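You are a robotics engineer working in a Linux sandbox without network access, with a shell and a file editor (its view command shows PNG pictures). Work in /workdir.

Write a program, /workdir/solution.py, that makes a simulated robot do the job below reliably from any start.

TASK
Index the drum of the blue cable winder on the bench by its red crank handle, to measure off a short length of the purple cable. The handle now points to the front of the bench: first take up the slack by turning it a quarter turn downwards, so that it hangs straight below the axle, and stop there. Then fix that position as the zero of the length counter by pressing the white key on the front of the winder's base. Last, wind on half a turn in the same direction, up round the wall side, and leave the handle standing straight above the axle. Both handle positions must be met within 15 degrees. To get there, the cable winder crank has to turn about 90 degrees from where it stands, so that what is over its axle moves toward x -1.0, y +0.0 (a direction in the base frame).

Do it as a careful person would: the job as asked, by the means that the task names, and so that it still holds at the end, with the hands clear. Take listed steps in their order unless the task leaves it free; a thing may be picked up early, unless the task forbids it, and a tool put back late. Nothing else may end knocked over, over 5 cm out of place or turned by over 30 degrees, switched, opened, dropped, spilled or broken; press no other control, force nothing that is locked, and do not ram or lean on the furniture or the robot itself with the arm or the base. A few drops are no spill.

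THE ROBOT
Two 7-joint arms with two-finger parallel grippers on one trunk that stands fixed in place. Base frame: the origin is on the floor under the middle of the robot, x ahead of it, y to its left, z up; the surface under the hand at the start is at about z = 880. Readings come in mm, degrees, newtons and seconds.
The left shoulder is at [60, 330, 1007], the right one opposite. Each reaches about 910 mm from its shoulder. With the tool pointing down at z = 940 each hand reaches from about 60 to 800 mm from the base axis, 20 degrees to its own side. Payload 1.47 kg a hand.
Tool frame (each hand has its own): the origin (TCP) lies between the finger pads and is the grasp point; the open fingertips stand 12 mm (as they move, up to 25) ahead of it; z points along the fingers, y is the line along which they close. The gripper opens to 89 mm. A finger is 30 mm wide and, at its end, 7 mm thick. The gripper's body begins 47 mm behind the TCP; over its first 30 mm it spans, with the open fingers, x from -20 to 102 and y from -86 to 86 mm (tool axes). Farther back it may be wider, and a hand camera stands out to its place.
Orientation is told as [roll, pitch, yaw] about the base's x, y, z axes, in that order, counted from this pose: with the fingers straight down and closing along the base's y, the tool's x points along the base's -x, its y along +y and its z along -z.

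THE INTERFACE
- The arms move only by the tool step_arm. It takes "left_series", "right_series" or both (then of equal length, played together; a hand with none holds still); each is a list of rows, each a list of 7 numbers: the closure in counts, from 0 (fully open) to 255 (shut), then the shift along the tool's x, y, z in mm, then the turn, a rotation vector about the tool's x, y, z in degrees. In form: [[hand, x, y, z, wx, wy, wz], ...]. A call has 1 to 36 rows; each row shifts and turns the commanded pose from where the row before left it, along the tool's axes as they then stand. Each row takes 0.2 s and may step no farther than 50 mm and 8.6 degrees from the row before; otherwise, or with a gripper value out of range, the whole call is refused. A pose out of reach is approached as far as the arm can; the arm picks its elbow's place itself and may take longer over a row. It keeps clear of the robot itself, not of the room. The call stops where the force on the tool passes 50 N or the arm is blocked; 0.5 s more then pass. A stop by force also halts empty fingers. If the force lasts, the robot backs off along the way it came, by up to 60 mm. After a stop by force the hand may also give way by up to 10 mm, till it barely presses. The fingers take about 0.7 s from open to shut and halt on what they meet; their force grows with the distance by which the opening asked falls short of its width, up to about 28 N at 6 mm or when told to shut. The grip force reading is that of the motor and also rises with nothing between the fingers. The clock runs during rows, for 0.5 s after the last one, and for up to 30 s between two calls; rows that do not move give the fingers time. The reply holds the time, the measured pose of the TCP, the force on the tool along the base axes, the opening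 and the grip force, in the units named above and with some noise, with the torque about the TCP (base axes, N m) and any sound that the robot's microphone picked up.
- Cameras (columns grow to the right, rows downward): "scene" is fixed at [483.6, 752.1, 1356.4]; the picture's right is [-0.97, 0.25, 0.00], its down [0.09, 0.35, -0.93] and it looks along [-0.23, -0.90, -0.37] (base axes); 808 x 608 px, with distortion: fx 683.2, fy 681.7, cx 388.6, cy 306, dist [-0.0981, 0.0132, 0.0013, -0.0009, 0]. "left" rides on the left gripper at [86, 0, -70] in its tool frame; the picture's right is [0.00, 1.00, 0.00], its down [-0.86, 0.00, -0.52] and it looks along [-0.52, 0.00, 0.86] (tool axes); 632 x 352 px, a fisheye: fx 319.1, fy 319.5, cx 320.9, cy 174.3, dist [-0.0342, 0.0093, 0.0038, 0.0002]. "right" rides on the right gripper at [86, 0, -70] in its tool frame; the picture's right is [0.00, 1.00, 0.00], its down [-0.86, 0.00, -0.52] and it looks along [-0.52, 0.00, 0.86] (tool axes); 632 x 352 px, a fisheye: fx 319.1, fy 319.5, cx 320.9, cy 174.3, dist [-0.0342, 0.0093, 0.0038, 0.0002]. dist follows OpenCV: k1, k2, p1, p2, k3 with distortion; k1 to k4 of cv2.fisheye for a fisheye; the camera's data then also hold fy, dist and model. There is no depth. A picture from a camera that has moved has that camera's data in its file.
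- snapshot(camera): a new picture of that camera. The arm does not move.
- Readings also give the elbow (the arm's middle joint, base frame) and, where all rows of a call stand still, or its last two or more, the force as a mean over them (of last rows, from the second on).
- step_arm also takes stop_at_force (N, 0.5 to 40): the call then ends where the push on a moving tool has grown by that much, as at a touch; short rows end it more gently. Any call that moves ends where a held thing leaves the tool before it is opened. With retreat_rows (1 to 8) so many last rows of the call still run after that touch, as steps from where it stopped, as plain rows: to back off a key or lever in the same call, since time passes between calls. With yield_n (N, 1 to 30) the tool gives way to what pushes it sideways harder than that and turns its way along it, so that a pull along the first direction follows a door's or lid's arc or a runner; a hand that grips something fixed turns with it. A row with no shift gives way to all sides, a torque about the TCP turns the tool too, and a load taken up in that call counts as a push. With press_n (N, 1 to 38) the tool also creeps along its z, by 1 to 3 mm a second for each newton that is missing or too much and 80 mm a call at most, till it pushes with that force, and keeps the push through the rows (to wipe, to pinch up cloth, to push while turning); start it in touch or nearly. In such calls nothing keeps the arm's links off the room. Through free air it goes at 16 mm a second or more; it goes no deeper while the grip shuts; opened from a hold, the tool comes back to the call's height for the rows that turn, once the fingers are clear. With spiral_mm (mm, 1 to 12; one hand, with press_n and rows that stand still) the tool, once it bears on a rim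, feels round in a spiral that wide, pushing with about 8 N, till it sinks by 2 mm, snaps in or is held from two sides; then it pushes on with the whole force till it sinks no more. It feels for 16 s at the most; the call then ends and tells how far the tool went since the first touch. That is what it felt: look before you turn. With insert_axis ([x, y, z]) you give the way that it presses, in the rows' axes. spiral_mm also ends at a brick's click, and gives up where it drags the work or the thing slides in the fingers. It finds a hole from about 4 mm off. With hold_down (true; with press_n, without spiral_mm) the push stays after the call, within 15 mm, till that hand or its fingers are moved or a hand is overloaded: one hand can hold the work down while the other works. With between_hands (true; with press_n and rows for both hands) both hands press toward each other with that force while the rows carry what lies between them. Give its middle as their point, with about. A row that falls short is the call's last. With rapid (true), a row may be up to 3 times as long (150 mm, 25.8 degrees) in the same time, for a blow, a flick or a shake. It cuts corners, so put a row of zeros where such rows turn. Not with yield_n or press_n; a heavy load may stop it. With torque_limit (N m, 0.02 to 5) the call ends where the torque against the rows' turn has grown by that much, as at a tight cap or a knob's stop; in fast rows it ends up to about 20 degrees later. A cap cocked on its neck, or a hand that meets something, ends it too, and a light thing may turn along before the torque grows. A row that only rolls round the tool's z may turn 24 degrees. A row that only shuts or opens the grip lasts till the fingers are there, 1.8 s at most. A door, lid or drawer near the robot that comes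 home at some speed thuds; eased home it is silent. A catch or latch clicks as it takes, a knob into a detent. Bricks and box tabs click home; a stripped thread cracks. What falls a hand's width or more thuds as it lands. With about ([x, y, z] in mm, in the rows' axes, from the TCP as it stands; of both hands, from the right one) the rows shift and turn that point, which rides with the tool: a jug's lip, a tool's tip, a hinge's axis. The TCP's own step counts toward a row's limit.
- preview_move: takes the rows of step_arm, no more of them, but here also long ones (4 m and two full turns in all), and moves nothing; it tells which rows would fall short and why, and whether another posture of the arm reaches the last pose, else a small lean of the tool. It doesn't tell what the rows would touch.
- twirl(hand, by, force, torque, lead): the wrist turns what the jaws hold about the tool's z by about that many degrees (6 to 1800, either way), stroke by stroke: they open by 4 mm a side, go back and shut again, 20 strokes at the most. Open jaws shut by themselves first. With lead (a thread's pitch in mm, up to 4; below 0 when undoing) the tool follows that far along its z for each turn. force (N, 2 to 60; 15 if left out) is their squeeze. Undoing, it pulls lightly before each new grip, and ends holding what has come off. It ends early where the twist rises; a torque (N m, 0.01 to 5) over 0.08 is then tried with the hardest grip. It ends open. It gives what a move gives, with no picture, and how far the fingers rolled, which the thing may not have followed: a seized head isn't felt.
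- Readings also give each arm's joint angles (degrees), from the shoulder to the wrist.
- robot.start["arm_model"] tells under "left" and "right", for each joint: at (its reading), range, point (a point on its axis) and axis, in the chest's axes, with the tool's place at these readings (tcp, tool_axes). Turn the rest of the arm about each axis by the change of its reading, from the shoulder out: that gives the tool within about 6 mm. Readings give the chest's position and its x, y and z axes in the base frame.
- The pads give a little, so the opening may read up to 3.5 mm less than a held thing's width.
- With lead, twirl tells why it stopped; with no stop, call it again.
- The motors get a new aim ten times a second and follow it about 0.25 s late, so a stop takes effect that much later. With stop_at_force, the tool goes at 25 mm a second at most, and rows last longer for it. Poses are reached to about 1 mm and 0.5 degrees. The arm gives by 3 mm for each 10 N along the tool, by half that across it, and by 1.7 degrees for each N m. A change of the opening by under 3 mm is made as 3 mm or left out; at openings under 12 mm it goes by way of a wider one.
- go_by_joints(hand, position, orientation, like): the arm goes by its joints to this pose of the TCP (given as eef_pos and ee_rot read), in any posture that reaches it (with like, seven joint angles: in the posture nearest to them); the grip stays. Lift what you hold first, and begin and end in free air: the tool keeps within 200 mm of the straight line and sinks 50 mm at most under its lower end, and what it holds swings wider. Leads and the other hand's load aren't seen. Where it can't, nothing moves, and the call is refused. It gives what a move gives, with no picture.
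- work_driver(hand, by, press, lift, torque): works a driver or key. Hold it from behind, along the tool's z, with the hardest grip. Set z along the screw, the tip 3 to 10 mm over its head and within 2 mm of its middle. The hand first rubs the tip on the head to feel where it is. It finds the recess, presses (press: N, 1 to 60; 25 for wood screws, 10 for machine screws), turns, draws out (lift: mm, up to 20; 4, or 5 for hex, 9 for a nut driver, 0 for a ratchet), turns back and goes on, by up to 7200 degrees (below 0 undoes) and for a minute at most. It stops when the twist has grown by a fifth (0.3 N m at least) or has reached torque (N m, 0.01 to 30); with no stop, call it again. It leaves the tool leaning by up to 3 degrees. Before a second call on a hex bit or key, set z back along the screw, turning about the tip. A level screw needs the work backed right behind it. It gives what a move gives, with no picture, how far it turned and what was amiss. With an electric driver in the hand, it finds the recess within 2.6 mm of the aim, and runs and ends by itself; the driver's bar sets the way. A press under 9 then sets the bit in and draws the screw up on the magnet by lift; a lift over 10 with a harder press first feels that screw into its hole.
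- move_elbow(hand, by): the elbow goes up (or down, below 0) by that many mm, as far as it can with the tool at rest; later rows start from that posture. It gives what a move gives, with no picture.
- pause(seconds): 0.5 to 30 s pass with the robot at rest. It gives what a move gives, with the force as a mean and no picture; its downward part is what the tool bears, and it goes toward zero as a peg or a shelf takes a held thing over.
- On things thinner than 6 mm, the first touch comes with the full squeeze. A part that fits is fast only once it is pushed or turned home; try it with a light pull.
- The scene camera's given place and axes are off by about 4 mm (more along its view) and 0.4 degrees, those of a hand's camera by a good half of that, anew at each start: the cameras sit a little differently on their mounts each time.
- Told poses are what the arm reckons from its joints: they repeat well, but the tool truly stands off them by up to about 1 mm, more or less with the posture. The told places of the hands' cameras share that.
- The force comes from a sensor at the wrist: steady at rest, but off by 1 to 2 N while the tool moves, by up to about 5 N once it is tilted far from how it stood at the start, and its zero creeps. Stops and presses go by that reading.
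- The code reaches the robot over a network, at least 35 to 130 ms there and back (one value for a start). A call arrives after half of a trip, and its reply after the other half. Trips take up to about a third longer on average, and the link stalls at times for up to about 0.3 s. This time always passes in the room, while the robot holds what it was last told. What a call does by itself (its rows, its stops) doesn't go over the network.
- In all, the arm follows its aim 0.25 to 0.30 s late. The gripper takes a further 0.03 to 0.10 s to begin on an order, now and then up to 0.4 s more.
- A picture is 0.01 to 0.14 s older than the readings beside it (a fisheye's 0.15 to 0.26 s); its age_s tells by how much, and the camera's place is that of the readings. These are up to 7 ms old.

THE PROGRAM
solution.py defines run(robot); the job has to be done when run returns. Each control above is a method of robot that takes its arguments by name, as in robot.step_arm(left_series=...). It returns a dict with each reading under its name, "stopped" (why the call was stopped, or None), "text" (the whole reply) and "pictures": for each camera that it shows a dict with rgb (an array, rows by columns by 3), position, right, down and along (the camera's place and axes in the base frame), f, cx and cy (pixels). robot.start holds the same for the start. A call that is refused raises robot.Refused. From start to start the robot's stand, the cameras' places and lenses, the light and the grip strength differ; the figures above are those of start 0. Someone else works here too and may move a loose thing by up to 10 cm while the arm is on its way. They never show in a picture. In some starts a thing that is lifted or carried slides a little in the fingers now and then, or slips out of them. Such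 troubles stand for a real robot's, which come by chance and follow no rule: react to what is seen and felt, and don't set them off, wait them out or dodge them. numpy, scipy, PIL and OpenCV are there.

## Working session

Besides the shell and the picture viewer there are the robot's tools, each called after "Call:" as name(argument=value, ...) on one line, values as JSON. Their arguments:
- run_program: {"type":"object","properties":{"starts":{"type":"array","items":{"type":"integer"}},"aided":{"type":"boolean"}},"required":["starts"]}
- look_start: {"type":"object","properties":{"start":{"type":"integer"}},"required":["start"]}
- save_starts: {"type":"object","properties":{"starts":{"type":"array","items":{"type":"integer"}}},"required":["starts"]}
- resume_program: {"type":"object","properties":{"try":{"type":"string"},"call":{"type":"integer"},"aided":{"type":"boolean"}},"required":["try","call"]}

Start 0 reads:
t: 0.0
left_eef_pos: [320.6, 225.1, 1214.2]
left_ee_rot: [0.0, 0.1, 0.0]
left_wrist_force: [0.0, 0.0, 0.0]
left_wrist_torque: [0.0, 0.0, 0.0]
left_grip_width: 88.7
left_finger_force: 0.2
left_joint angles: [59.8, -33.5, -21.0, 102.4, -12.0, 109.0, -141.9]
left_elbow: [15.1, 443.9, 1278.0]
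right_eef_pos: [314.0, -60.4, 1281.6]
right_ee_rot: [0.0, -0.1, 0.0]
right_wrist_force: [0.0, 0.0, 0.0]
right_wrist_torque: [0.0, 0.0, 0.0]
right_grip_width: 88.7
right_finger_force: 0.1
right_joint angles: [39.9, -5.5, 6.0, 68.4, 0.6, 117.0, -133.9]
right_elbow: [75.0, -309.9, 1303.9]
chest position: [0.0, -0.1, 1007.0]
chest axes: [[1.0, 0.0, 0.0], [0.0, 1.0, 0.0], [0.0, 0.0, 1.0]]
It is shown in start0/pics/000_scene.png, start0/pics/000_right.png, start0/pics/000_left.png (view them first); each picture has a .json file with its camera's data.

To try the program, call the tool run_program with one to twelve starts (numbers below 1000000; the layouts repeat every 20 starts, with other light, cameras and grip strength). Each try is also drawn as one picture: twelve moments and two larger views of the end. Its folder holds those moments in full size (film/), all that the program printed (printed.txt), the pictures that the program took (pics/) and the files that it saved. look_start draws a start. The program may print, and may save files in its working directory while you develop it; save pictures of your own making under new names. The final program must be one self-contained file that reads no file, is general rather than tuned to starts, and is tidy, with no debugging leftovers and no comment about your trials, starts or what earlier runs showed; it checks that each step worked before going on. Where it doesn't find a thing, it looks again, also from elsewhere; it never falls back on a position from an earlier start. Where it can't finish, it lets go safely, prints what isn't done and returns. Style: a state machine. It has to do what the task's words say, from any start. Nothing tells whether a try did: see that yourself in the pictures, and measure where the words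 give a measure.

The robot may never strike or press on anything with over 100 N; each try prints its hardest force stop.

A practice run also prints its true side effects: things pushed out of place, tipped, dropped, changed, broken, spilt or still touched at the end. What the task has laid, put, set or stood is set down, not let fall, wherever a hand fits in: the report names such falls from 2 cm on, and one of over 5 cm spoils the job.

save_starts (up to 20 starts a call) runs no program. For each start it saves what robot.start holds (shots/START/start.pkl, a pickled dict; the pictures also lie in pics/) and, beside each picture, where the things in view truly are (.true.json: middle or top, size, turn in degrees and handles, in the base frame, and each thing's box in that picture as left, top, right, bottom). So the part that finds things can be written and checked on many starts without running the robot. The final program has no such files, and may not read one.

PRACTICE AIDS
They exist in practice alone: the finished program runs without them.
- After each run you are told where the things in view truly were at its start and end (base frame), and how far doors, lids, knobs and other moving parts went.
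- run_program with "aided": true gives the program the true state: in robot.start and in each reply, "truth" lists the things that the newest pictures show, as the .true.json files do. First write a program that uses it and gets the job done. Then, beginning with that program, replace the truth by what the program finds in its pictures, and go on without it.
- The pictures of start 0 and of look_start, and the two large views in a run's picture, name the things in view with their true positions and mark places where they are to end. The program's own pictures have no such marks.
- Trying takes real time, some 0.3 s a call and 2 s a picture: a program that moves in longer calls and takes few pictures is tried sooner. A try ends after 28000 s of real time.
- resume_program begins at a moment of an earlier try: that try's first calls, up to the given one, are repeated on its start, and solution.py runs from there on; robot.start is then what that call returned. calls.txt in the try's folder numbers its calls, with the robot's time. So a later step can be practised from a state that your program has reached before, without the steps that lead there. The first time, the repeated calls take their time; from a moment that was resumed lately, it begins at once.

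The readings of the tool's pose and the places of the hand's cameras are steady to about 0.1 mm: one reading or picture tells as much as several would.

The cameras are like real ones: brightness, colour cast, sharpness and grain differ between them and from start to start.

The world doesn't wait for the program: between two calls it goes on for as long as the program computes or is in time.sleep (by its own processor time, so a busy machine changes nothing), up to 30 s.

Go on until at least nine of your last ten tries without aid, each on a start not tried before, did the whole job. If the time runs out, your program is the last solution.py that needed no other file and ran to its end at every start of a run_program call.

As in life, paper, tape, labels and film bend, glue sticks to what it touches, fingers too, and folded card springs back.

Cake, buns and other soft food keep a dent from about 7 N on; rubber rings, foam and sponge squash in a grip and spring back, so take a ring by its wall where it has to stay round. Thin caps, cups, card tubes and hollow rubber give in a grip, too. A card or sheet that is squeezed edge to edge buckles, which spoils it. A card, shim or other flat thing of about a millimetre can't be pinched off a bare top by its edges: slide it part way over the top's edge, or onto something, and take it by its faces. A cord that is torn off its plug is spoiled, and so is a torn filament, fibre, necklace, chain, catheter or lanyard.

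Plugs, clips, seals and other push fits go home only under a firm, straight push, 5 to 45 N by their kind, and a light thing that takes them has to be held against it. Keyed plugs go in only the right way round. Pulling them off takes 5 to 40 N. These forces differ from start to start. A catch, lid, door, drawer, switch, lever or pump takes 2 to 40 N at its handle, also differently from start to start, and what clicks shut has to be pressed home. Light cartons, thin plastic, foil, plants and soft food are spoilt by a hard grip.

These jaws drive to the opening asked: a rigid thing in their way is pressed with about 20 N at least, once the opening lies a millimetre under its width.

```bash
cd /workdir; ls -laR . | head -50; cat start0/pics/*.json
```

```text
.:
total 16
drwxr-xr-x  4 agent agent 4096 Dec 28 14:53 .
drwxr-xr-x 22 root  root  4096 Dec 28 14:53 ..
drwxr-xr-x  2 agent agent 4096 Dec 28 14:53 pics
drwxr-xr-x  3 agent agent 4096 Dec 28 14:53 start0

./pics:
total 8
drwxr-xr-x 2 agent agent 4096 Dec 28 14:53 .
drwxr-xr-x 4 agent agent 4096 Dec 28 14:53 ..

./start0:
total 12
drwxr-xr-x 3 agent agent 4096 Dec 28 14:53 .
drwxr-xr-x 4 agent agent 4096 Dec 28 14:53 ..
drwxr-xr-x 2 agent agent 4096 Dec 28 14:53 pics

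./start0/pics:
total 1212
drwxr-xr-x 2 agent agent   4096 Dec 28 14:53 .
drwxr-xr-x 3 agent agent   4096 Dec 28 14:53 ..
-rw-r--r-- 1 agent agent    271 Jan  1  1970 000_left.json
-rw-r--r-- 1 agent agent 252745 Jan  1  1970 000_left.png
-rw-r--r-- 1 agent agent    271 Jan  1  1970 000_right.json
-rw-r--r-- 1 agent agent 273312 Jan  1  1970 000_right.png
-rw-r--r-- 1 agent agent    275 Jan  1  1970 000_scene.json
-rw-r--r-- 1 agent agent 690394 Jan  1  1970 000_scene.png
{"position": [236.3, 226.1, 1285.2], "right": [-0.0008, 1.0, -0.0008], "down": [0.8572, 0.0011, 0.5149], "along": [0.5149, -0.0003, -0.8572], "f": 319.1, "cx": 320.9, "cy": 174.3, "fy": 319.5, "dist": [-0.0342, 0.0093, 0.0038, 0.0002], "model": "fisheye", "age_s": 0.228}{"position": [227.6, -60.2, 1352.7], "right": [-0.0023, 1.0, -0.0016], "down": [0.8561, 0.0027, 0.5169], "along": [0.5169, -0.0001, -0.8561], "f": 319.1, "cx": 320.9, "cy": 174.3, "fy": 319.5, "dist": [-0.0342, 0.0093, 0.0038, 0.0002], "model": "fisheye", "age_s": 0.207}{"position": [483.6, 752.1, 1356.4], "right": [-0.9685, 0.2491, 0.0], "down": [0.0913, 0.3549, -0.9304], "along": [-0.2317, -0.9011, -0.3665], "f": 683.2, "cx": 388.6, "cy": 306.0, "fy": 681.7, "dist": [-0.0981, 0.0132, 0.0013, -0.0009, 0], "model": "radial", "age_s": 0.124}
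```

View /workdir/start0/pics/000_scene.png

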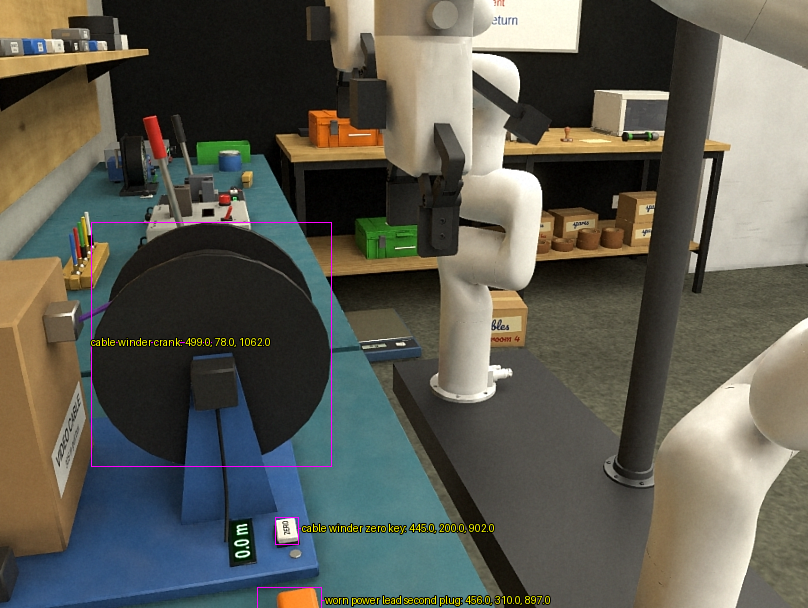

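View /workdir/start0/pics/000_right.png

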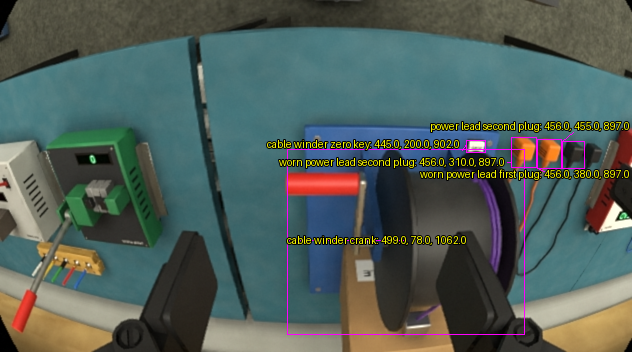

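View /workdir/start0/pics/000_left.png

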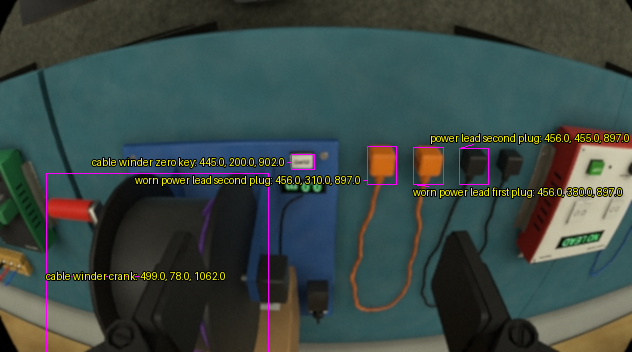

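Call:
save_starts(starts=[0,1,2,3,4,5,6,7,8,9,10,11,12,13,14,15,16,17,18,19])

```text
shots/0: start.pkl, pics/000_scene.true.json, pics/000_right.true.json, pics/000_left.true.json
shots/1: start.pkl, pics/000_scene.true.json, pics/000_right.true.json, pics/000_left.true.json
shots/2: start.pkl, pics/000_scene.true.json, pics/000_right.true.json, pics/000_left.true.json
shots/3: start.pkl, pics/000_scene.true.json, pics/000_right.true.json, pics/000_left.true.json
shots/4: start.pkl, pics/000_scene.true.json, pics/000_right.true.json, pics/000_left.true.json
shots/5: start.pkl, pics/000_scene.true.json, pics/000_right.true.json, pics/000_left.true.json
shots/6: start.pkl, pics/000_scene.true.json, pics/000_right.true.json, pics/000_left.true.json
shots/7: start.pkl, pics/000_scene.true.json, pics/000_right.true.json, pics/000_left.true.json
shots/8: start.pkl, pics/000_scene.true.json, pics/000_right.true.json, pics/000_left.true.json
shots/9: start.pkl, pics/000_scene.true.json, pics/000_right.true.json, pics/000_left.true.json
shots/10: start.pkl, pics/000_scene.true.json, pics/000_right.true.json, pics/000_left.true.json
shots/11: start.pkl, pics/000_scene.true.json, pics/000_right.true.json, pics/000_left.true.json
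shots/12: start.pkl, pics/000_scene.true.json, pics/000_right.true.json, pics/000_left.true.json
shots/13: start.pkl, pics/000_scene.true.json, pics/000_right.true.json, pics/000_left.true.json
shots/14: start.pkl, pics/000_scene.true.json, pics/000_right.true.json, pics/000_left.true.json
shots/15: start.pkl, pics/000_scene.true.json, pics/000_right.true.json, pics/000_left.true.json
shots/16: start.pkl, pics/000_scene.true.json, pics/000_right.true.json, pics/000_left.true.json
shots/17: start.pkl, pics/000_scene.true.json, pics/000_right.true.json, pics/000_left.true.json
shots/18: start.pkl, pics/000_scene.true.json, pics/000_right.true.json, pics/000_left.true.json
shots/19: start.pkl, pics/000_scene.true.json, pics/000_right.true.json, pics/000_left.true.json
```

```bash
cd /workdir; ls -R shots | head -30; cat shots/0/pics/*.true.json; python -V; nproc; python -c "import cv2,scipy,numpy;print(cv2.__version__,scipy.__version__,numpy.__version__)"
```

```text
shots:
0
1
10
11
12
13
14
15
16
17
18
19
2
3
4
5
6
7
8
9

shots/0:
pics
start.pkl

shots/0/pics:
000_left.json
000_left.png
000_left.true.json
{"time_s": 0.0, "things": [{"name": "cable winder crank", "centre": [499.0, 78.0, 1062.0], "handles": [[415.0, -65.0, 1062.0]], "moves": "turns", "axis": [0.0, -1.0, 0.0], "pivot": [500.0, 80.0, 1062.0], "now": 90.0, "shut_open": [0.0, 360.0], "box": [46, 173, 268, 384]}, {"name": "cable winder zero key", "centre": [445.0, 200.0, 902.0], "handles": [[445.0, 200.0, 905.0]], "moves": "slides", "axis": [0.0, 0.0, -1.0], "now": -0.0, "shut_open": [0.0, 3.0], "box": [291, 154, 314, 169]}, {"name": "worn power lead second plug", "centre": [456.0, 310.0, 897.0], "size": [34.0, 34.0, 52.0], "yaw": -90.0, "tilt": 90, "foot_top_z": [880.0, 914.0], "box": [367, 146, 396, 184]}, {"name":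 "worn power lead first plug", "centre": [456.0, 380.0, 897.0], "size": [34.0, 34.0, 52.0], "yaw": -90.0, "tilt": 90, "foot_top_z": [880.0, 914.0], "box": [413, 147, 443, 184]}, {"name": "power lead second plug", "centre": [456.0, 455.0, 897.0], "size": [34.0, 34.0, 52.0], "yaw": -90.0, "tilt": 90, "foot_top_z": [880.0, 914.0], "box": [459, 148, 488, 184]}]}{"time_s": 0.0, "things": [{"name": "cable winder crank", "centre": [499.0, 78.0, 1062.0], "handles": [[415.0, -65.0, 1062.0]], "moves": "turns", "axis": [0.0, -1.0, 0.0], "pivot": [500.0, 80.0, 1062.0], "now": 90.0, "shut_open": [0.0, 360.0], "box": [287, 149, 524, 334]}, {"name": "cable winder zero key", "centre": [445.0, 200.0, 902.0], "handles": [[445.0, 200.0, 905.0]], "moves": "slides", "axis": [0.0, 0.0, -1.0], "now": -0.0, "shut_open": [0.0, 3.0], "box": [466, 140, 485, 152]}, {"name": "worn power lead second plug", "centre": [456.0, 310.0, 897.0], "size": [34.0, 34.0, 52.0], "yaw": -90.0, "tilt": 90, "foot_top_z": [880.0, 914.0], "box": [511, 137, 536, 167]}, {"name": "worn power lead first plug", "centre": [456.0, 380.0, 897.0], "size": [34.0, 34.0, 52.0], "yaw": -90.0, "tilt": 90, "foot_top_z": [880.0, 914.0], "box": [537, 139, 561, 168]}, {"name": "power lead second plug", "centre": [456.0, 455.0, 897.0], "size": [34.0, 34.0, 52.0], "yaw": -90.0, "tilt": 90, "foot_top_z": [880.0, 914.0], "box": [562, 141, 584, 168]}]}{"time_s": 0.0, "things": [{"name": "cable winder crank", "centre": [499.0, 78.0, 1062.0], "handles": [[415.0, -65.0, 1062.0]], "moves": "turns", "axis": [0.0, -1.0, 0.0], "pivot": [500.0, 80.0, 1062.0], "now": 90.0, "shut_open": [0.0, 360.0], "box": [91, 222, 331, 466]}, {"name": "cable winder zero key", "centre": [445.0, 200.0, 902.0], "handles": [[445.0, 200.0, 905.0]], "moves": "slides", "axis":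 [0.0, 0.0, -1.0], "now": -0.0, "shut_open": [0.0, 3.0], "box": [275, 517, 298, 544]}, {"name": "worn power lead second plug", "centre": [456.0, 310.0, 897.0], "size": [34.0, 34.0, 52.0], "yaw": -90.0, "tilt": 90, "foot_top_z": [880.0, 914.0], "box": [257, 587, 321, 638]}, {"name": "worn power lead first plug", "centre": [456.0, 380.0, 897.0], "size": [34.0, 34.0, 52.0], "yaw": -90.0, "tilt": 90, "foot_top_z": [880.0, 914.0]}, {"name": "power lead second plug", "centre": [456.0, 455.0, 897.0], "size": [34.0, 34.0, 52.0], "yaw": -90.0, "tilt": 90, "foot_top_z": [880.0, 914.0]}]}Python 3.13.15
2
4.12.0 1.16.1 2.3.5
```

```bash
cd /workdir; cat > show_truth.py <<'E'
import json,pickle,numpy as np
for s in range(20):
    d=pickle.load(open(f'shots/{s}/start.pkl','rb'))
    th={}
    for c in ('scene','left','right'):
        for t in json.load(open(f'shots/{s}/pics/000_{c}.true.json'))['things']:
            th.setdefault(t['name'],t)
    c=th.get('cable winder crank');k=th.get('cable winder zero key')
    print(s,'piv',c and c['pivot'],'h',c and c['handles'],'ax',c and c['axis'],c and c['now'],'key',k and k['handles'],'L',d['left_eef_pos'],d['left_ee_rot'],'R',d['right_eef_pos'],d['right_ee_rot'], d['pictures']['scene']['position'], d['chest position'])
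    print('    ',[n for n in th if 'winder' not in n])
d=pickle.load(open(f'shots/0/start.pkl','rb'))
for k,v in d.items():
    if k!='pictures': print(k,v)
print({k:(v if k!='rgb' else v.shape) for k,v in d['pictures']['left'].items()})
E
python show_truth.py
```

```text
0 piv [500.0, 80.0, 1062.0] h [[415.0, -65.0, 1062.0]] ax [0.0, -1.0, 0.0] 90.0 key [[445.0, 200.0, 905.0]] L [320.6, 225.1, 1214.2] [0.0, 0.1, 0.0] R [314.0, -60.4, 1281.6] [0.0, -0.1, 0.0] [ 483.6  752.1 1356.4] [0.0, -0.1, 1007.0]
     ['worn power lead second plug', 'worn power lead first plug', 'power lead second plug']
1 piv [550.0, 30.0, 1062.0] h [[465.0, -115.0, 1062.0]] ax [0.0, -1.0, 0.0] 90.0 key [[495.0, 150.0, 905.0]] L [361.3, 151.4, 1216.9] [-0.1, -0.1, 0.1] R [371.0, -123.5, 1216.7] [0.0, 0.0, 0.1] [ 543.2 1073.  1319.6] [-0.1, -0.1, 1007.1]
     ['worn power lead second plug', 'worn power lead first plug', 'power lead second plug']
2 piv [500.0, -20.0, 1062.0] h [[415.0, -165.0, 1062.0]] ax [0.0, -1.0, 0.0] 90.0 key [[445.0, 100.0, 905.0]] L [378.6, 100.3, 1221.7] [0.0, 0.0, 0.0] R [327.0, -215.0, 1230.3] [-0.1, 0.2, -0.2] [ 401.   663.7 1313.9] [0.0, -0.1, 1007.1]
     ['worn power lead second plug', 'worn power lead first plug', 'power lead second plug', 'crimp press left die']
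3 piv [500.0, 30.0, 1062.0] h [[415.0, -115.0, 1062.0]] ax [0.0, -1.0, 0.0] 90.0 key [[445.0, 150.0, 905.0]] L [280.4, 154.9, 1301.7] [0.0, 0.0, 0.0] R [356.3, -163.0, 1229.3] [0.0, 0.0, 0.0] [ 529.5  666.8 1348.8] [0.1, 0.1, 1006.9]
     ['crimp press left die']
4 piv [500.0, 80.0, 1062.0] h [[415.0, -65.0, 1062.0]] ax [0.0, -1.0, 0.0] 90.0 key [[445.0, 200.0, 905.0]] L [338.3, 197.5, 1201.0] [0.0, 0.0, 0.0] R [384.8, -72.9, 1171.9] [0.0, 0.0, 0.0] [ 324.9 1140.9 1276.6] [-0.2, -0.1, 1007.0]
     ['worn power lead second plug', 'worn power lead first plug', 'power lead second plug', 'crimp press left die', 'converter box']
5 piv [550.0, 30.0, 1062.0] h [[465.0, -115.0, 1062.0]] ax [0.0, -1.0, 0.0] 90.0 key [[495.0, 150.0, 905.0]] L [297.6, 118.6, 1263.1] [0.0, 0.0, 0.0] R [353.9, -166.0, 1236.3] [0.0, -0.1, 0.0] [  69.2  696.4 1237.6] [0.2, 0.0, 1006.9]
     ['worn power lead second plug']
6 piv [500.0, -20.0, 1062.0] h [[415.0, -165.0, 1062.0]] ax [0.0, -1.0, 0.0] 90.0 key [[445.0, 100.0, 905.0]] L [362.8, 147.4, 1219.3] [0.1, 0.1, 0.1] R [349.5, -176.7, 1239.9] [0.0, 0.0, 0.1] [ 346.8  730.3 1232.8] [-0.0, -0.1, 1007.0]
     ['worn power lead second plug', 'worn power lead first plug', 'power lead second plug', 'power lead first plug']
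7 piv [500.0, 30.0, 1062.0] h [[415.0, -115.0, 1062.0]] ax [0.0, -1.0, 0.0] 90.0 key [[445.0, 150.0, 905.0]] L [337.5, 197.9, 1227.4] [0.0, -0.2, 0.2] R [359.1, -156.2, 1257.1] [0.0, 0.0, 0.0] [ 293.   762.  1301.9] [0.1, -0.0, 1007.1]
     ['worn power lead second plug', 'worn power lead first plug', 'power lead second plug', 'power lead first plug', 'converter box']
8 piv [500.0, 80.0, 1062.0] h [[415.0, -65.0, 1062.0]] ax [0.0, -1.0, 0.0] 90.0 key [[445.0, 200.0, 905.0]] L [267.9, 176.8, 1291.7] [0.0, 0.0, 0.0] R [378.3, -99.6, 1192.5] [0.1, 0.0, 0.1] [ 536.8 1067.5 1451.8] [-0.1, 0.1, 1007.2]
     ['crimp press left die', 'converter box']
9 piv [550.0, 30.0, 1062.0] h [[465.0, -115.0, 1062.0]] ax [0.0, -1.0, 0.0] 90.0 key [[495.0, 150.0, 905.0]] L [367.2, 138.3, 1222.7] [-0.1, 0.0, 0.2] R [355.3, -164.6, 1218.4] [0.0, 0.0, 0.0] [ 602.3  661.1 1335.2] [-0.0, -0.1, 1007.0]
     ['worn power lead second plug', 'worn power lead first plug', 'power lead second plug', 'crimp press left die']
10 piv [500.0, -20.0, 1062.0] h [[415.0, -165.0, 1062.0]] ax [0.0, -1.0, 0.0] 90.0 key [[445.0, 100.0, 905.0]] L [310.1, 81.4, 1279.3] [0.0, 0.0, 0.0] R [333.8, -204.5, 1251.0] [-0.1, 0.0, 0.0] [ 573.9  591.1 1371.4] [-0.0, 0.0, 1007.0]
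     ['worn power lead second plug']
11 piv [500.0, 30.0, 1062.0] h [[415.0, -115.0, 1062.0]] ax [0.0, -1.0, 0.0] 90.0 key [[445.0, 150.0, 905.0]] L [344.1, 187.6, 1227.3] [0.0, 0.2, 0.1] R [378.6, -100.0, 1171.9] [0.0, 0.0, 0.0] [-286.9  481.3 1367.7] [0.0, -0.2, 1007.1]
     ['worn power lead second plug', 'worn power lead first plug', 'power lead second plug', 'crimp press left die', 'converter box']
12 piv [500.0, 80.0, 1062.0] h [[415.0, -65.0, 1062.0]] ax [0.0, -1.0, 0.0] 90.0 key [[445.0, 200.0, 905.0]] L [275.2, 163.6, 1282.9] [0.2, 0.0, 0.3] R [377.0, -107.8, 1171.5] [-0.1, 0.0, 0.0] [ 368.8  773.5 1303.5] [-0.1, 0.0, 1007.0]
     ['crimp press left die', 'crimp press right die', 'worn power lead second plug']
13 piv [550.0, 30.0, 1062.0] h [[465.0, -115.0, 1062.0]] ax [0.0, -1.0, 0.0] 90.0 key [[495.0, 150.0, 905.0]] L [347.2, 181.7, 1213.2] [0.0, 0.0, 0.2] R [369.8, -128.5, 1244.3] [0.0, 0.0, 0.1] [ 398.5  776.  1219.7] [-0.2, -0.1, 1007.1]
     ['worn power lead second plug', 'worn power lead first plug', 'power lead second plug']
14 piv [500.0, -20.0, 1062.0] h [[415.0, -165.0, 1062.0]] ax [0.0, -1.0, 0.0] 90.0 key [[445.0, 100.0, 905.0]] L [310.1, 82.1, 1258.3] [0.0, 0.0, 0.1] R [332.3, -207.6, 1201.7] [0.0, 0.0, 0.0] [ 182.3  669.5 1320.2] [0.1, 0.1, 1006.9]
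     ['worn power lead second plug', 'crimp press left die', 'worn power lead first plug']
15 piv [500.0, 30.0, 1062.0] h [[415.0, -115.0, 1062.0]] ax [0.0, -1.0, 0.0] 90.0 key [[445.0, 150.0, 905.0]] L [365.0, 142.0, 1228.3] [0.0, 0.0, 0.0] R [357.7, -159.0, 1238.0] [0.0, 0.0, 0.0] [ 574.7  624.9 1402.4] [-0.1, -0.1, 1006.8]
     ['worn power lead second plug', 'worn power lead first plug', 'power lead second plug', 'crimp press left die']
16 piv [550.0, 30.0, 1062.0] h [[465.0, -115.0, 1062.0]] ax [0.0, -1.0, 0.0] 90.0 key [[495.0, 150.0, 905.0]] L [352.7, 169.8, 1234.8] [0.0, 0.0, 0.1] R [294.3, -127.1, 1285.7] [0.0, 0.0, 0.0] [ 598.   695.8 1318.9] [-0.1, -0.1, 1007.0]
     ['worn power lead second plug', 'worn power lead first plug', 'power lead second plug']
17 piv [500.0, -20.0, 1062.0] h [[415.0, -165.0, 1062.0]] ax [0.0, -1.0, 0.0] 90.0 key [[445.0, 100.0, 905.0]] L [297.8, 118.8, 1286.0] [0.0, 0.0, 0.1] R [345.3, -185.0, 1201.5] [0.0, 0.0, 0.0] [ 417.6 1007.8 1436.1] [-0.1, 0.1, 1007.0]
     ['worn power lead second plug', 'crimp press left die', 'worn power lead first plug']
18 piv [500.0, 30.0, 1062.0] h [[415.0, -115.0, 1062.0]] ax [0.0, -1.0, 0.0] 90.0 key [[445.0, 150.0, 905.0]] L [347.1, 181.4, 1247.6] [0.0, 0.0, 0.0] R [352.7, -170.4, 1246.0] [0.0, 0.0, 0.0] [ 497.7  668.7 1400.1] [0.1, 0.0, 1007.0]
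     ['worn power lead second plug', 'worn power lead first plug', 'power lead second plug', 'crimp press left die']
19 piv [500.0, 30.0, 1062.0] h [[415.0, -115.0, 1062.0]] ax [0.0, -1.0, 0.0] 90.0 key [[445.0, 150.0, 905.0]] L [336.4, 201.1, 1206.3] [0.0, 0.0, 0.1] R [370.3, -127.1, 1236.6] [0.0, 0.1, 0.1] [ 291.8  790.2 1239.5] [-0.2, -0.3, 1007.2]
     ['worn power lead second plug', 'worn power lead first plug', 'power lead second plug', 'power lead first plug', 'converter box']
stopped None
text t: 0.0
left_eef_pos: [320.6, 225.1, 1214.2]
left_ee_rot: [0.0, 0.1, 0.0]
left_wrist_force: [0.0, 0.0, 0.0]
left_wrist_torque: [0.0, 0.0, 0.0]
left_grip_width: 88.7
left_finger_force: 0.2
left_joint angles: [59.8, -33.5, -21.0, 102.4, -12.0, 109.0, -141.9]
left_elbow: [15.1, 443.9, 1278.0]
right_eef_pos: [314.0, -60.4, 1281.6]
right_ee_rot: [0.0, -0.1, 0.0]
right_wrist_force: [0.0, 0.0, 0.0]
right_wrist_torque: [0.0, 0.0, 0.0]
right_grip_width: 88.7
right_finger_force: 0.1
right_joint angles: [39.9, -5.5, 6.0, 68.4, 0.6, 117.0, -133.9]
right_elbow: [75.0, -309.9, 1303.9]
chest position: [0.0, -0.1, 1007.0]
chest axes: [[1.0, 0.0, 0.0], [0.0, 1.0, 0.0], [0.0, 0.0, 1.0]]
t 0.0
left_eef_pos [320.6, 225.1, 1214.2]
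left_ee_rot [0.0, 0.1, 0.0]
left_wrist_force [0.0, 0.0, 0.0]
left_wrist_torque [0.0, 0.0, 0.0]
left_grip_width 88.7
left_finger_force 0.2
left_joint angles [59.8, -33.5, -21.0, 102.4, -12.0, 109.0, -141.9]
left_elbow [15.1, 443.9, 1278.0]
right_eef_pos [314.0, -60.4, 1281.6]
right_ee_rot [0.0, -0.1, 0.0]
right_wrist_force [0.0, 0.0, 0.0]
right_wrist_torque [0.0, 0.0, 0.0]
right_grip_width 88.7
right_finger_force 0.1
right_joint angles [39.9, -5.5, 6.0, 68.4, 0.6, 117.0, -133.9]
right_elbow [75.0, -309.9, 1303.9]
chest position [0.0, -0.1, 1007.0]
chest axes [[1.0, 0.0, 0.0], [0.0, 1.0, 0.0], [0.0, 0.0, 1.0]]
arm_model {'left': {'at': [59.8, -33.51, -21.0, 102.4, -12.03, 108.98, -141.93], 'range': [[-175.0, 175.0], [-116.0, 118.0], [-175.0, 175.0], [-3.0, 181.0], [-175.0, 175.0], [-95.0, 178.0], [-175.0, 175.0]], 'point': [[60.0, 330.0, 0.0], [60.0, 330.0, 0.0], [-21.3, 469.8, 244.3], [15.5, 443.9, 271.4], [261.1, 272.0, 454.1], [261.1, 272.0, 454.1], [320.8, 225.1, 357.1]], 'axis': [[0.0, 0.0, -1.0], [0.8643, 0.503, 0.0], [0.2776, -0.4771, -0.8338], [0.6565, 0.7279, -0.1979], [-0.7446, 0.5835, -0.3243], [0.617, 0.787, -0.0008], [0.0013, 0.0, 1.0]], 'slides': [False, False, False, False, False, False, False], 'tcp': [320.6, 225.1, 207.3], 'tool_axes': [[-1.0, 0.0005, 0.0013], [0.0005, 1.0, 0.0], [-0.0013, 0.0, -1.0]]}, 'right': {'at': [39.93, -5.47, 6.0, 68.39, 0.57, 117.03, -133.88], 'range': [[-175.0, 175.0], [-116.0, 118.0], [-175.0, 175.0], [-3.0, 181.0], [-175.0, 175.0], [-95.0, 178.0], [-175.0, 175.0]], 'point': [[60.0, -330.0, 0.0], [60.0, -330.0, 0.0], [38.6, -347.9, 291.7], [74.9, -310.4, 296.6], [261.0, -115.1, 521.4], [261.0, -115.1, 521.4], [313.8, -60.3, 424.4]], 'axis': [[0.0, 0.0, 1.0], [-0.6418, 0.7669, 0.0], [-0.0731, -0.0612, 0.9954], [-0.7181, 0.6959, -0.01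], [0.6165, 0.6427, 0.4548], [-0.7213, 0.6926, -0.0011], [0.001, -0.0005, -1.0]], 'slides': [False, False, False, False, False, False, False], 'tcp': [313.9, -60.4, 274.6], 'tool_axes': [[-1.0, -0.0008, -0.001], [-0.0008, 1.0, -0.0005], [0.001, -0.0005, -1.0]]}}
{'position': array([ 236.3,  226.1, 1285.2]), 'right': array([-8.e-04,  1.e+00, -8.e-04]), 'down': array([0.8572, 0.0011, 0.5149]), 'along': array([ 5.149e-01, -3.000e-04, -8.572e-01]), 'f': 319.1, 'cx': 320.9, 'cy': 174.3, 'fy': 319.5, 'dist': array([-0.0342,  0.0093,  0.0038,  0.0002]), 'model': 'fisheye', 'age_s': 0.228, 'rgb': (352, 632, 3)}
```

```bash
cd /workdir; cat > montage.py <<'E'
import cv2,numpy as np
for cam,sc in(('scene',0.5),('right',0.64),('left',0.64)):
    ims=[]
    for s in range(20):
        im=cv2.imread(f'shots/{s}/pics/000_{cam}.png')
        im=cv2.resize(im,(404,304 if cam=='scene' else 225),interpolation=cv2.INTER_AREA)
        cv2.putText(im,str(s),(5,20),0,0.7,(0,255,255),2)
        ims.append(im)
    cv2.imwrite(f'm_{cam}.png',np.vstack([np.hstack(ims[i:i+4]) for i in range(0,20,4)]))
E
python montage.py
```

```text
(no output)
```

View /workdir/m_scene.png

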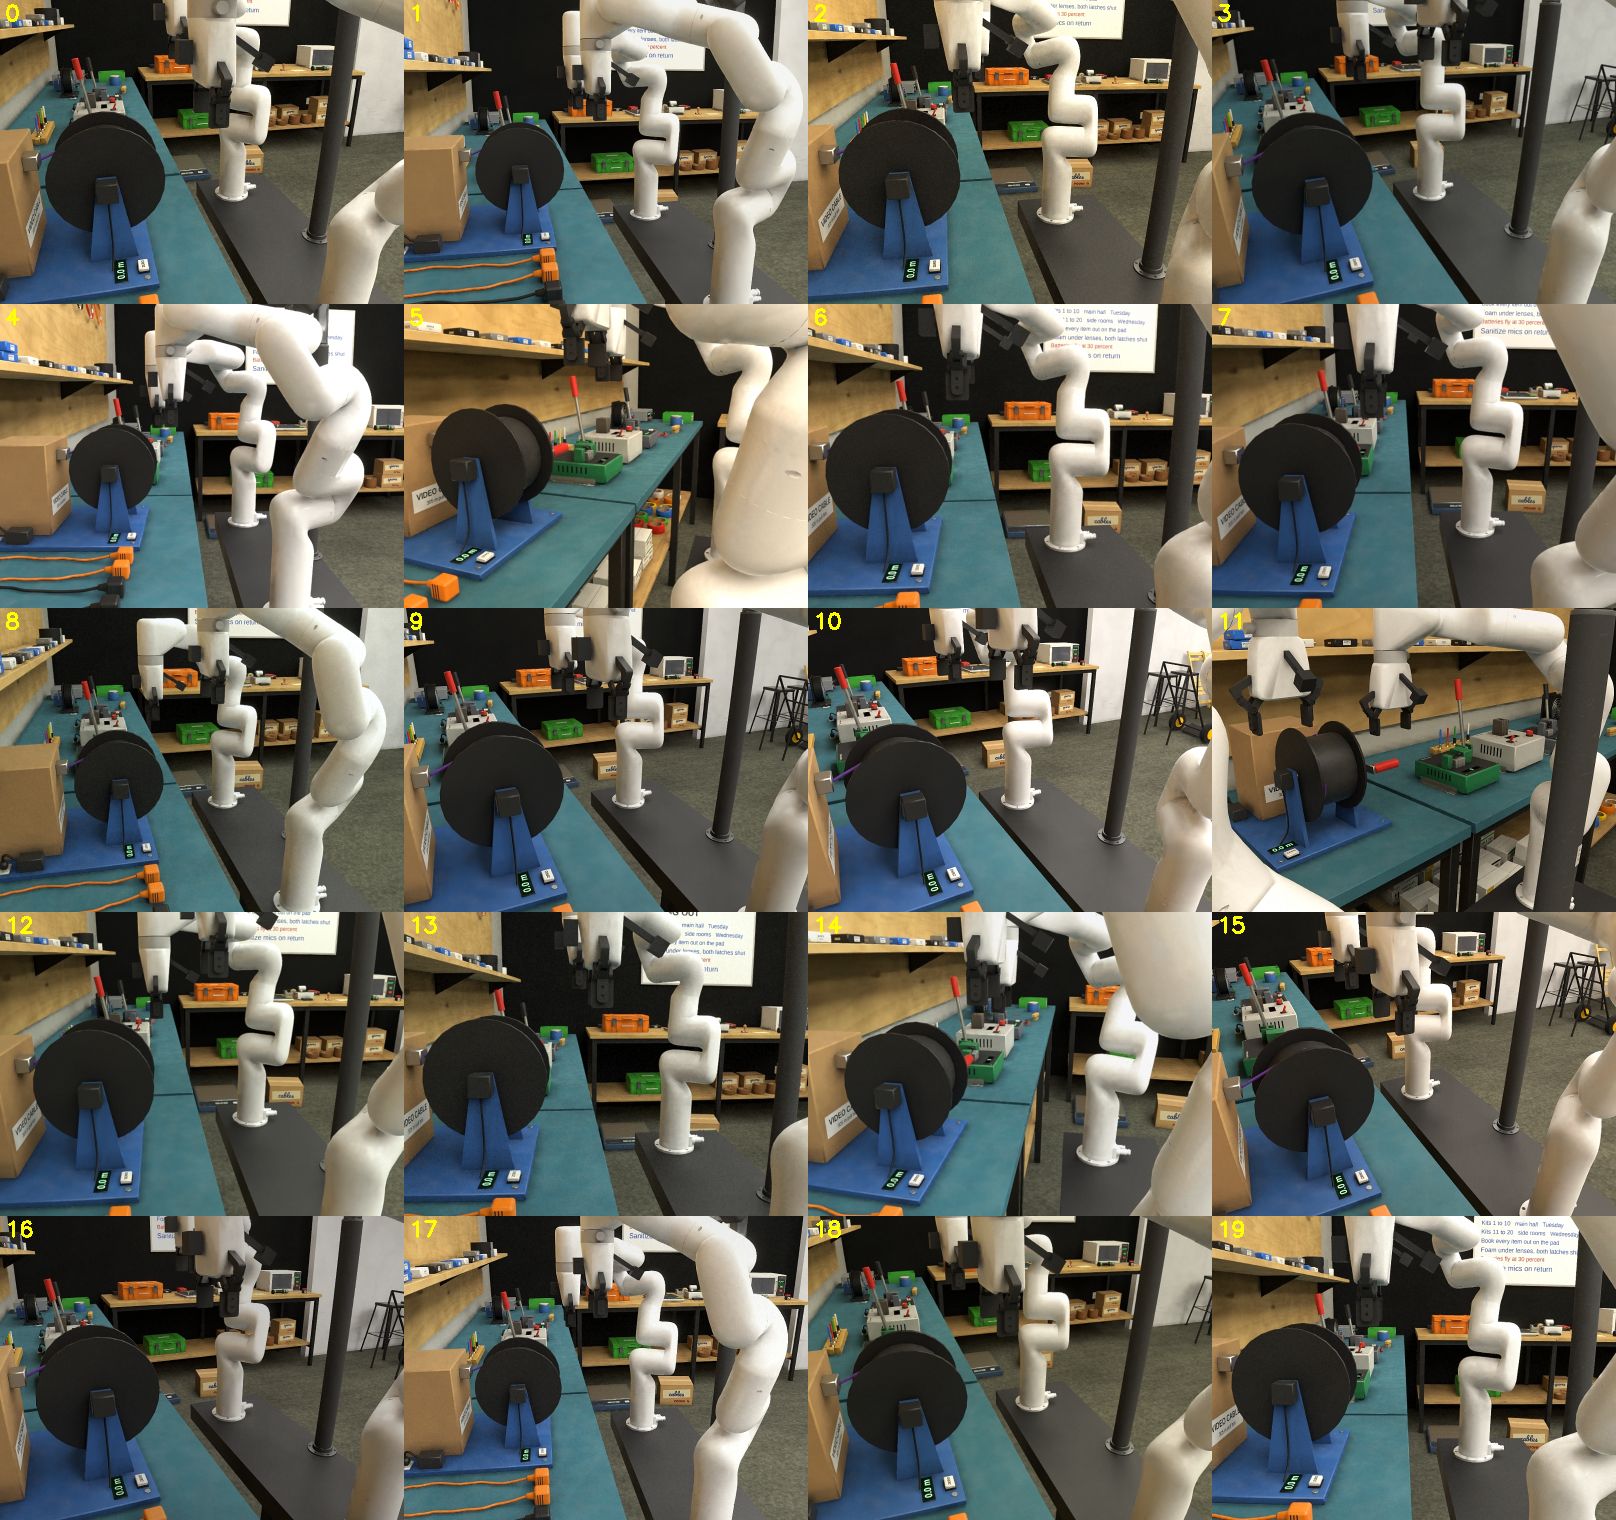

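View /workdir/m_right.png

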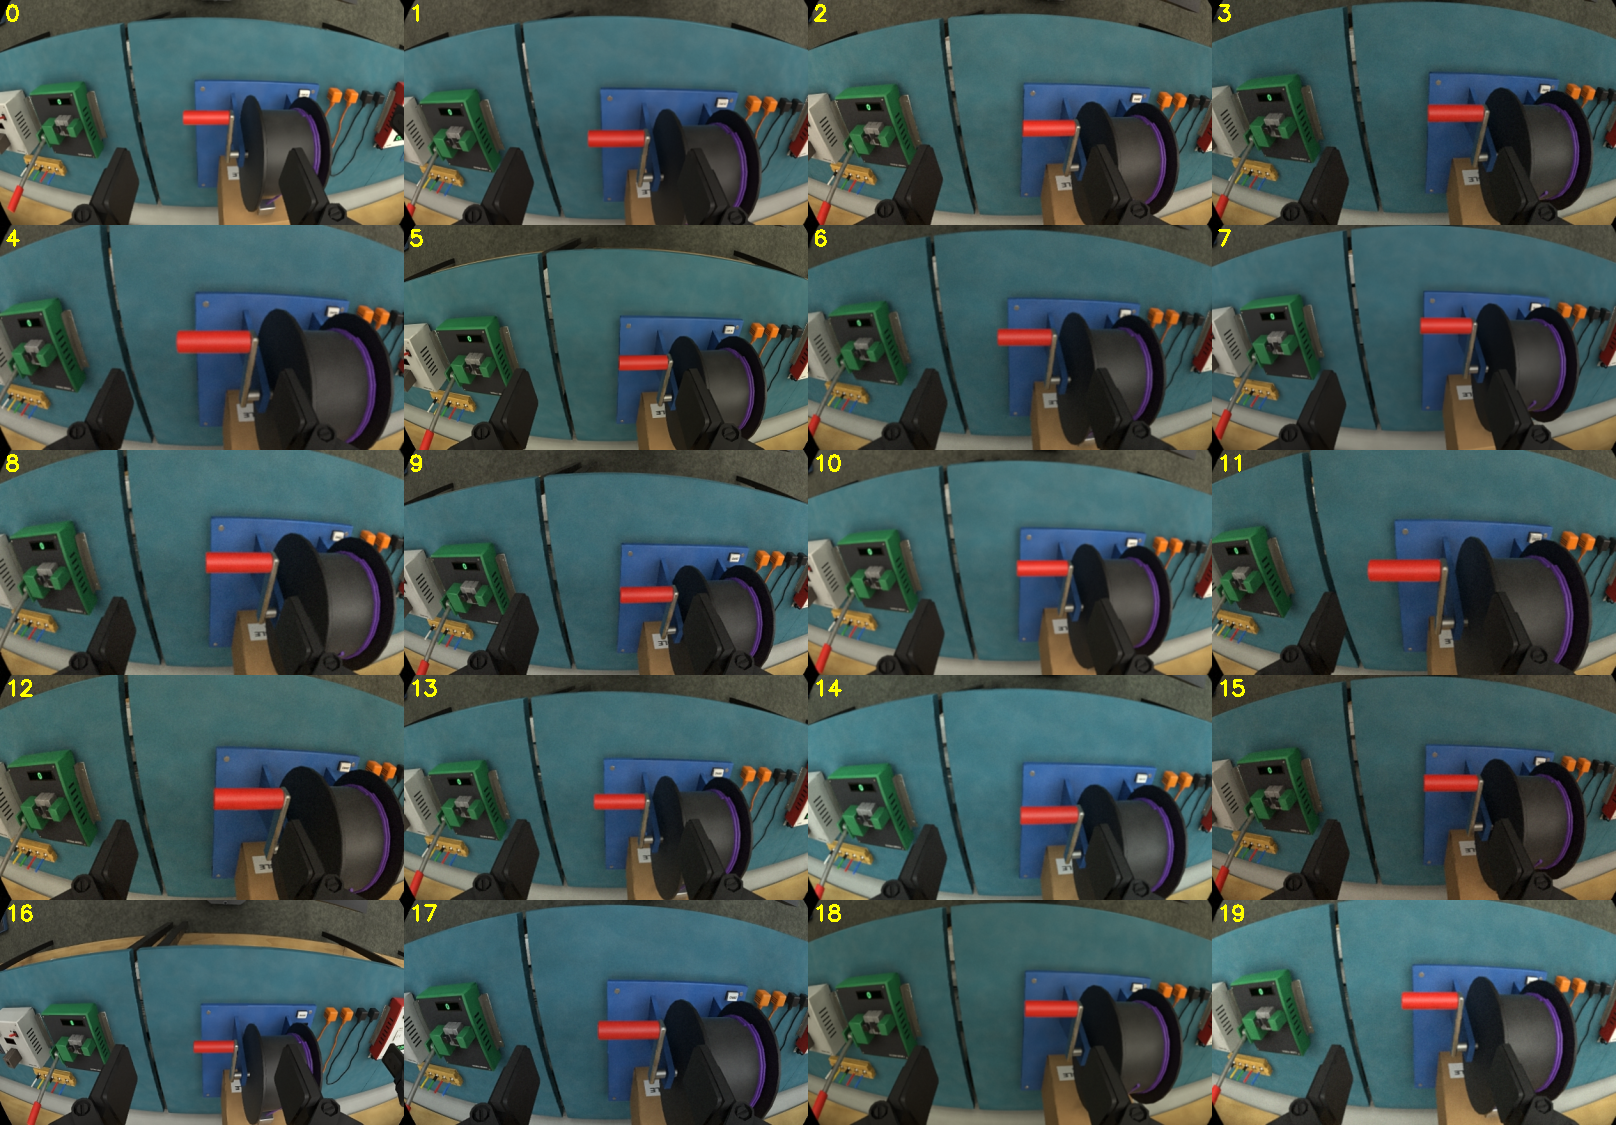

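View /workdir/m_left.png

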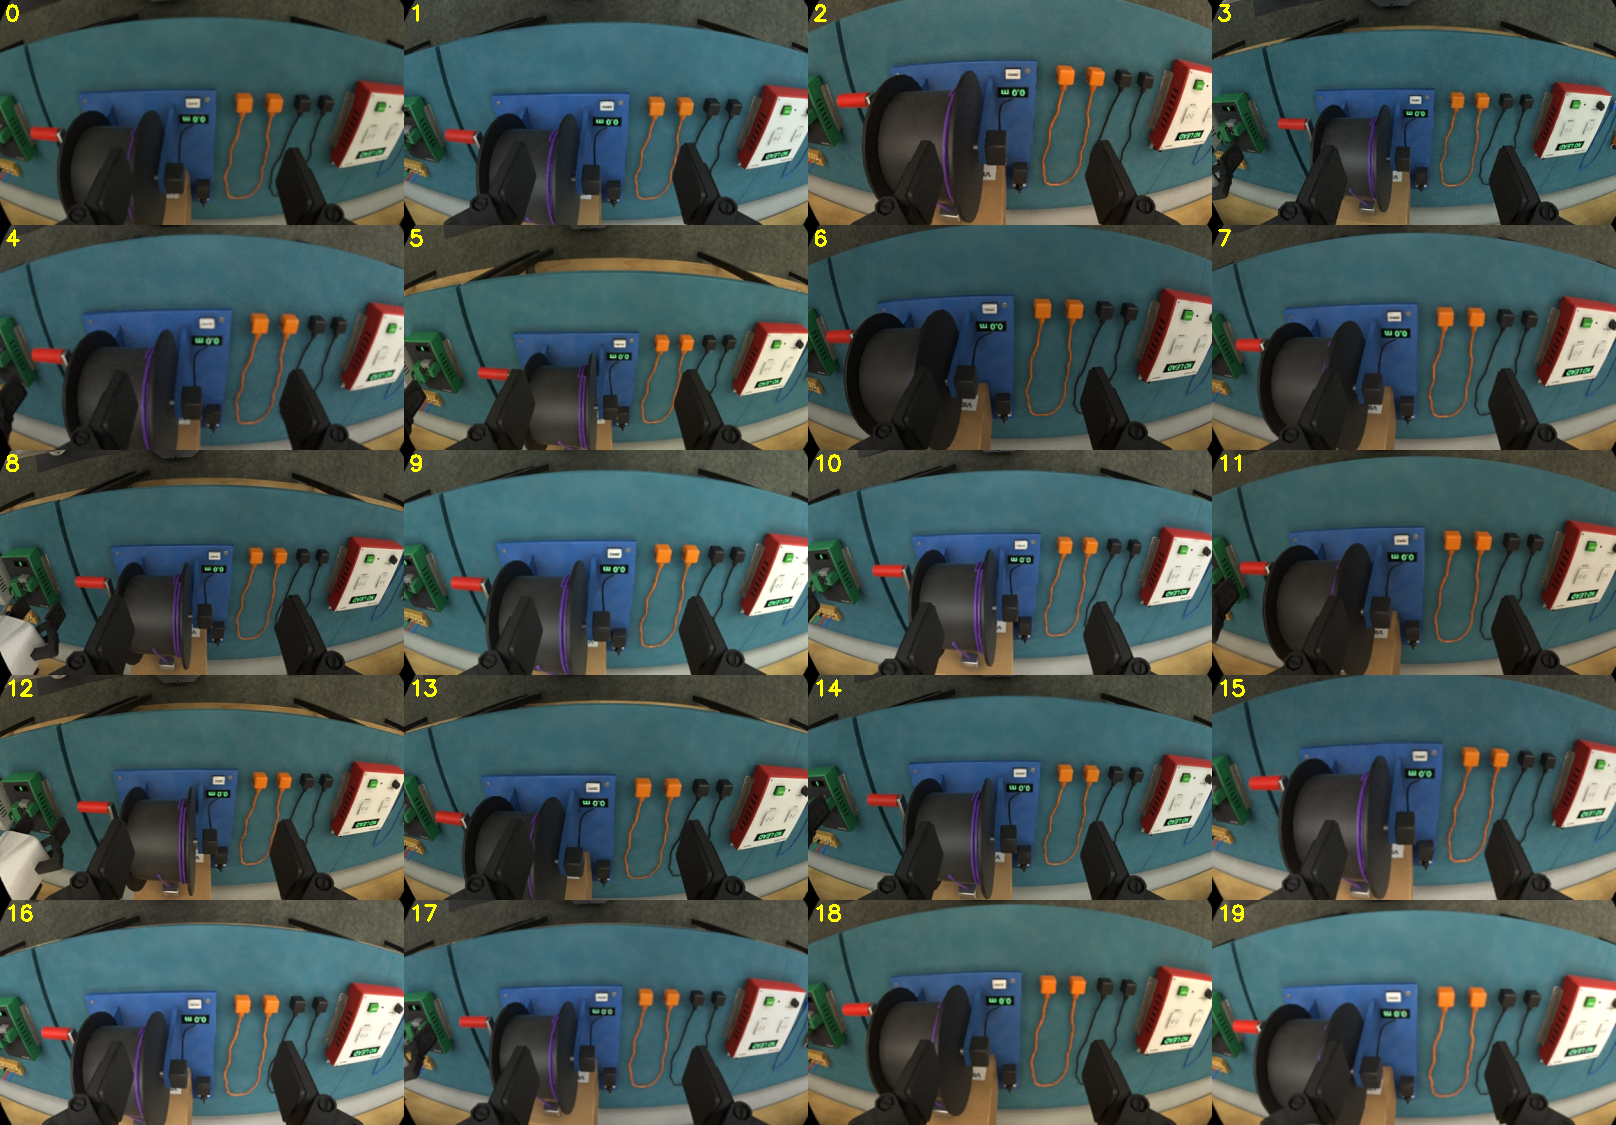

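```bash
cd /workdir; python -c "
import cv2,numpy as np
a=cv2.imread('shots/11/pics/000_scene.png'); b=cv2.imread('shots/4/pics/000_right.png')
cv2.imwrite('v1.png',cv2.resize(a,None,fx=1.6,fy=1.6,interpolation=cv2.INTER_CUBIC))
cv2.imwrite('v2.png',cv2.resize(b,None,fx=2,fy=2,interpolation=cv2.INTER_CUBIC))
"; cat shots/11/pics/000_scene.true.json
```

```text
{"time_s": 0.0, "things": [{"name": "cable winder crank", "centre": [499.0, 28.0, 1062.0], "handles": [[415.0, -115.0, 1062.0]], "moves": "turns", "axis": [0.0, -1.0, 0.0], "pivot": [500.0, 30.0, 1062.0], "now": 90.0, "shut_open": [0.0, 360.0], "box": [127, 226, 375, 429]}, {"name": "cable winder zero key", "centre": [445.0, 150.0, 902.0], "handles": [[445.0, 150.0, 905.0]], "moves": "slides", "axis": [0.0, 0.0, -1.0], "now": -0.0, "shut_open": [0.0, 3.0], "box": [144, 481, 174, 501]}, {"name": "worn power lead second plug", "centre": [456.0, 260.0, 897.0], "size": [34.0, 34.0, 52.0], "yaw": -90.0, "tilt": 90, "foot_top_z": [880.0, 914.0]}, {"name": "worn power lead first plug", "centre": [456.0, 330.0, 897.0], "size": [34.0, 34.0, 52.0], "yaw": -90.0, "tilt": 90, "foot_top_z": [880.0, 914.0]}, {"name": "power lead second plug", "centre": [456.0, 405.0, 897.0], "size": [34.0, 34.0, 52.0], "yaw": -90.0, "tilt": 90, "foot_top_z": [880.0, 914.0]}, {"name": "crimp press left die", "centre": [510.0, -488.0, 987.0], "moves": "slides", "axis": [0.0, -1.0, 0.0], "now": -0.0, "shut_open": [0.0, 7.0], "box": [475, 292, 487, 302]}, {"name": "converter box", "centre": [786.0, -88.0, 1363.0], "size": [103.0, 64.0, 26.0], "yaw": -87.0, "tilt": 0, "foot_top_z": [1350.0, 1376.0], "box": [180, 61, 208, 80]}]}
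```

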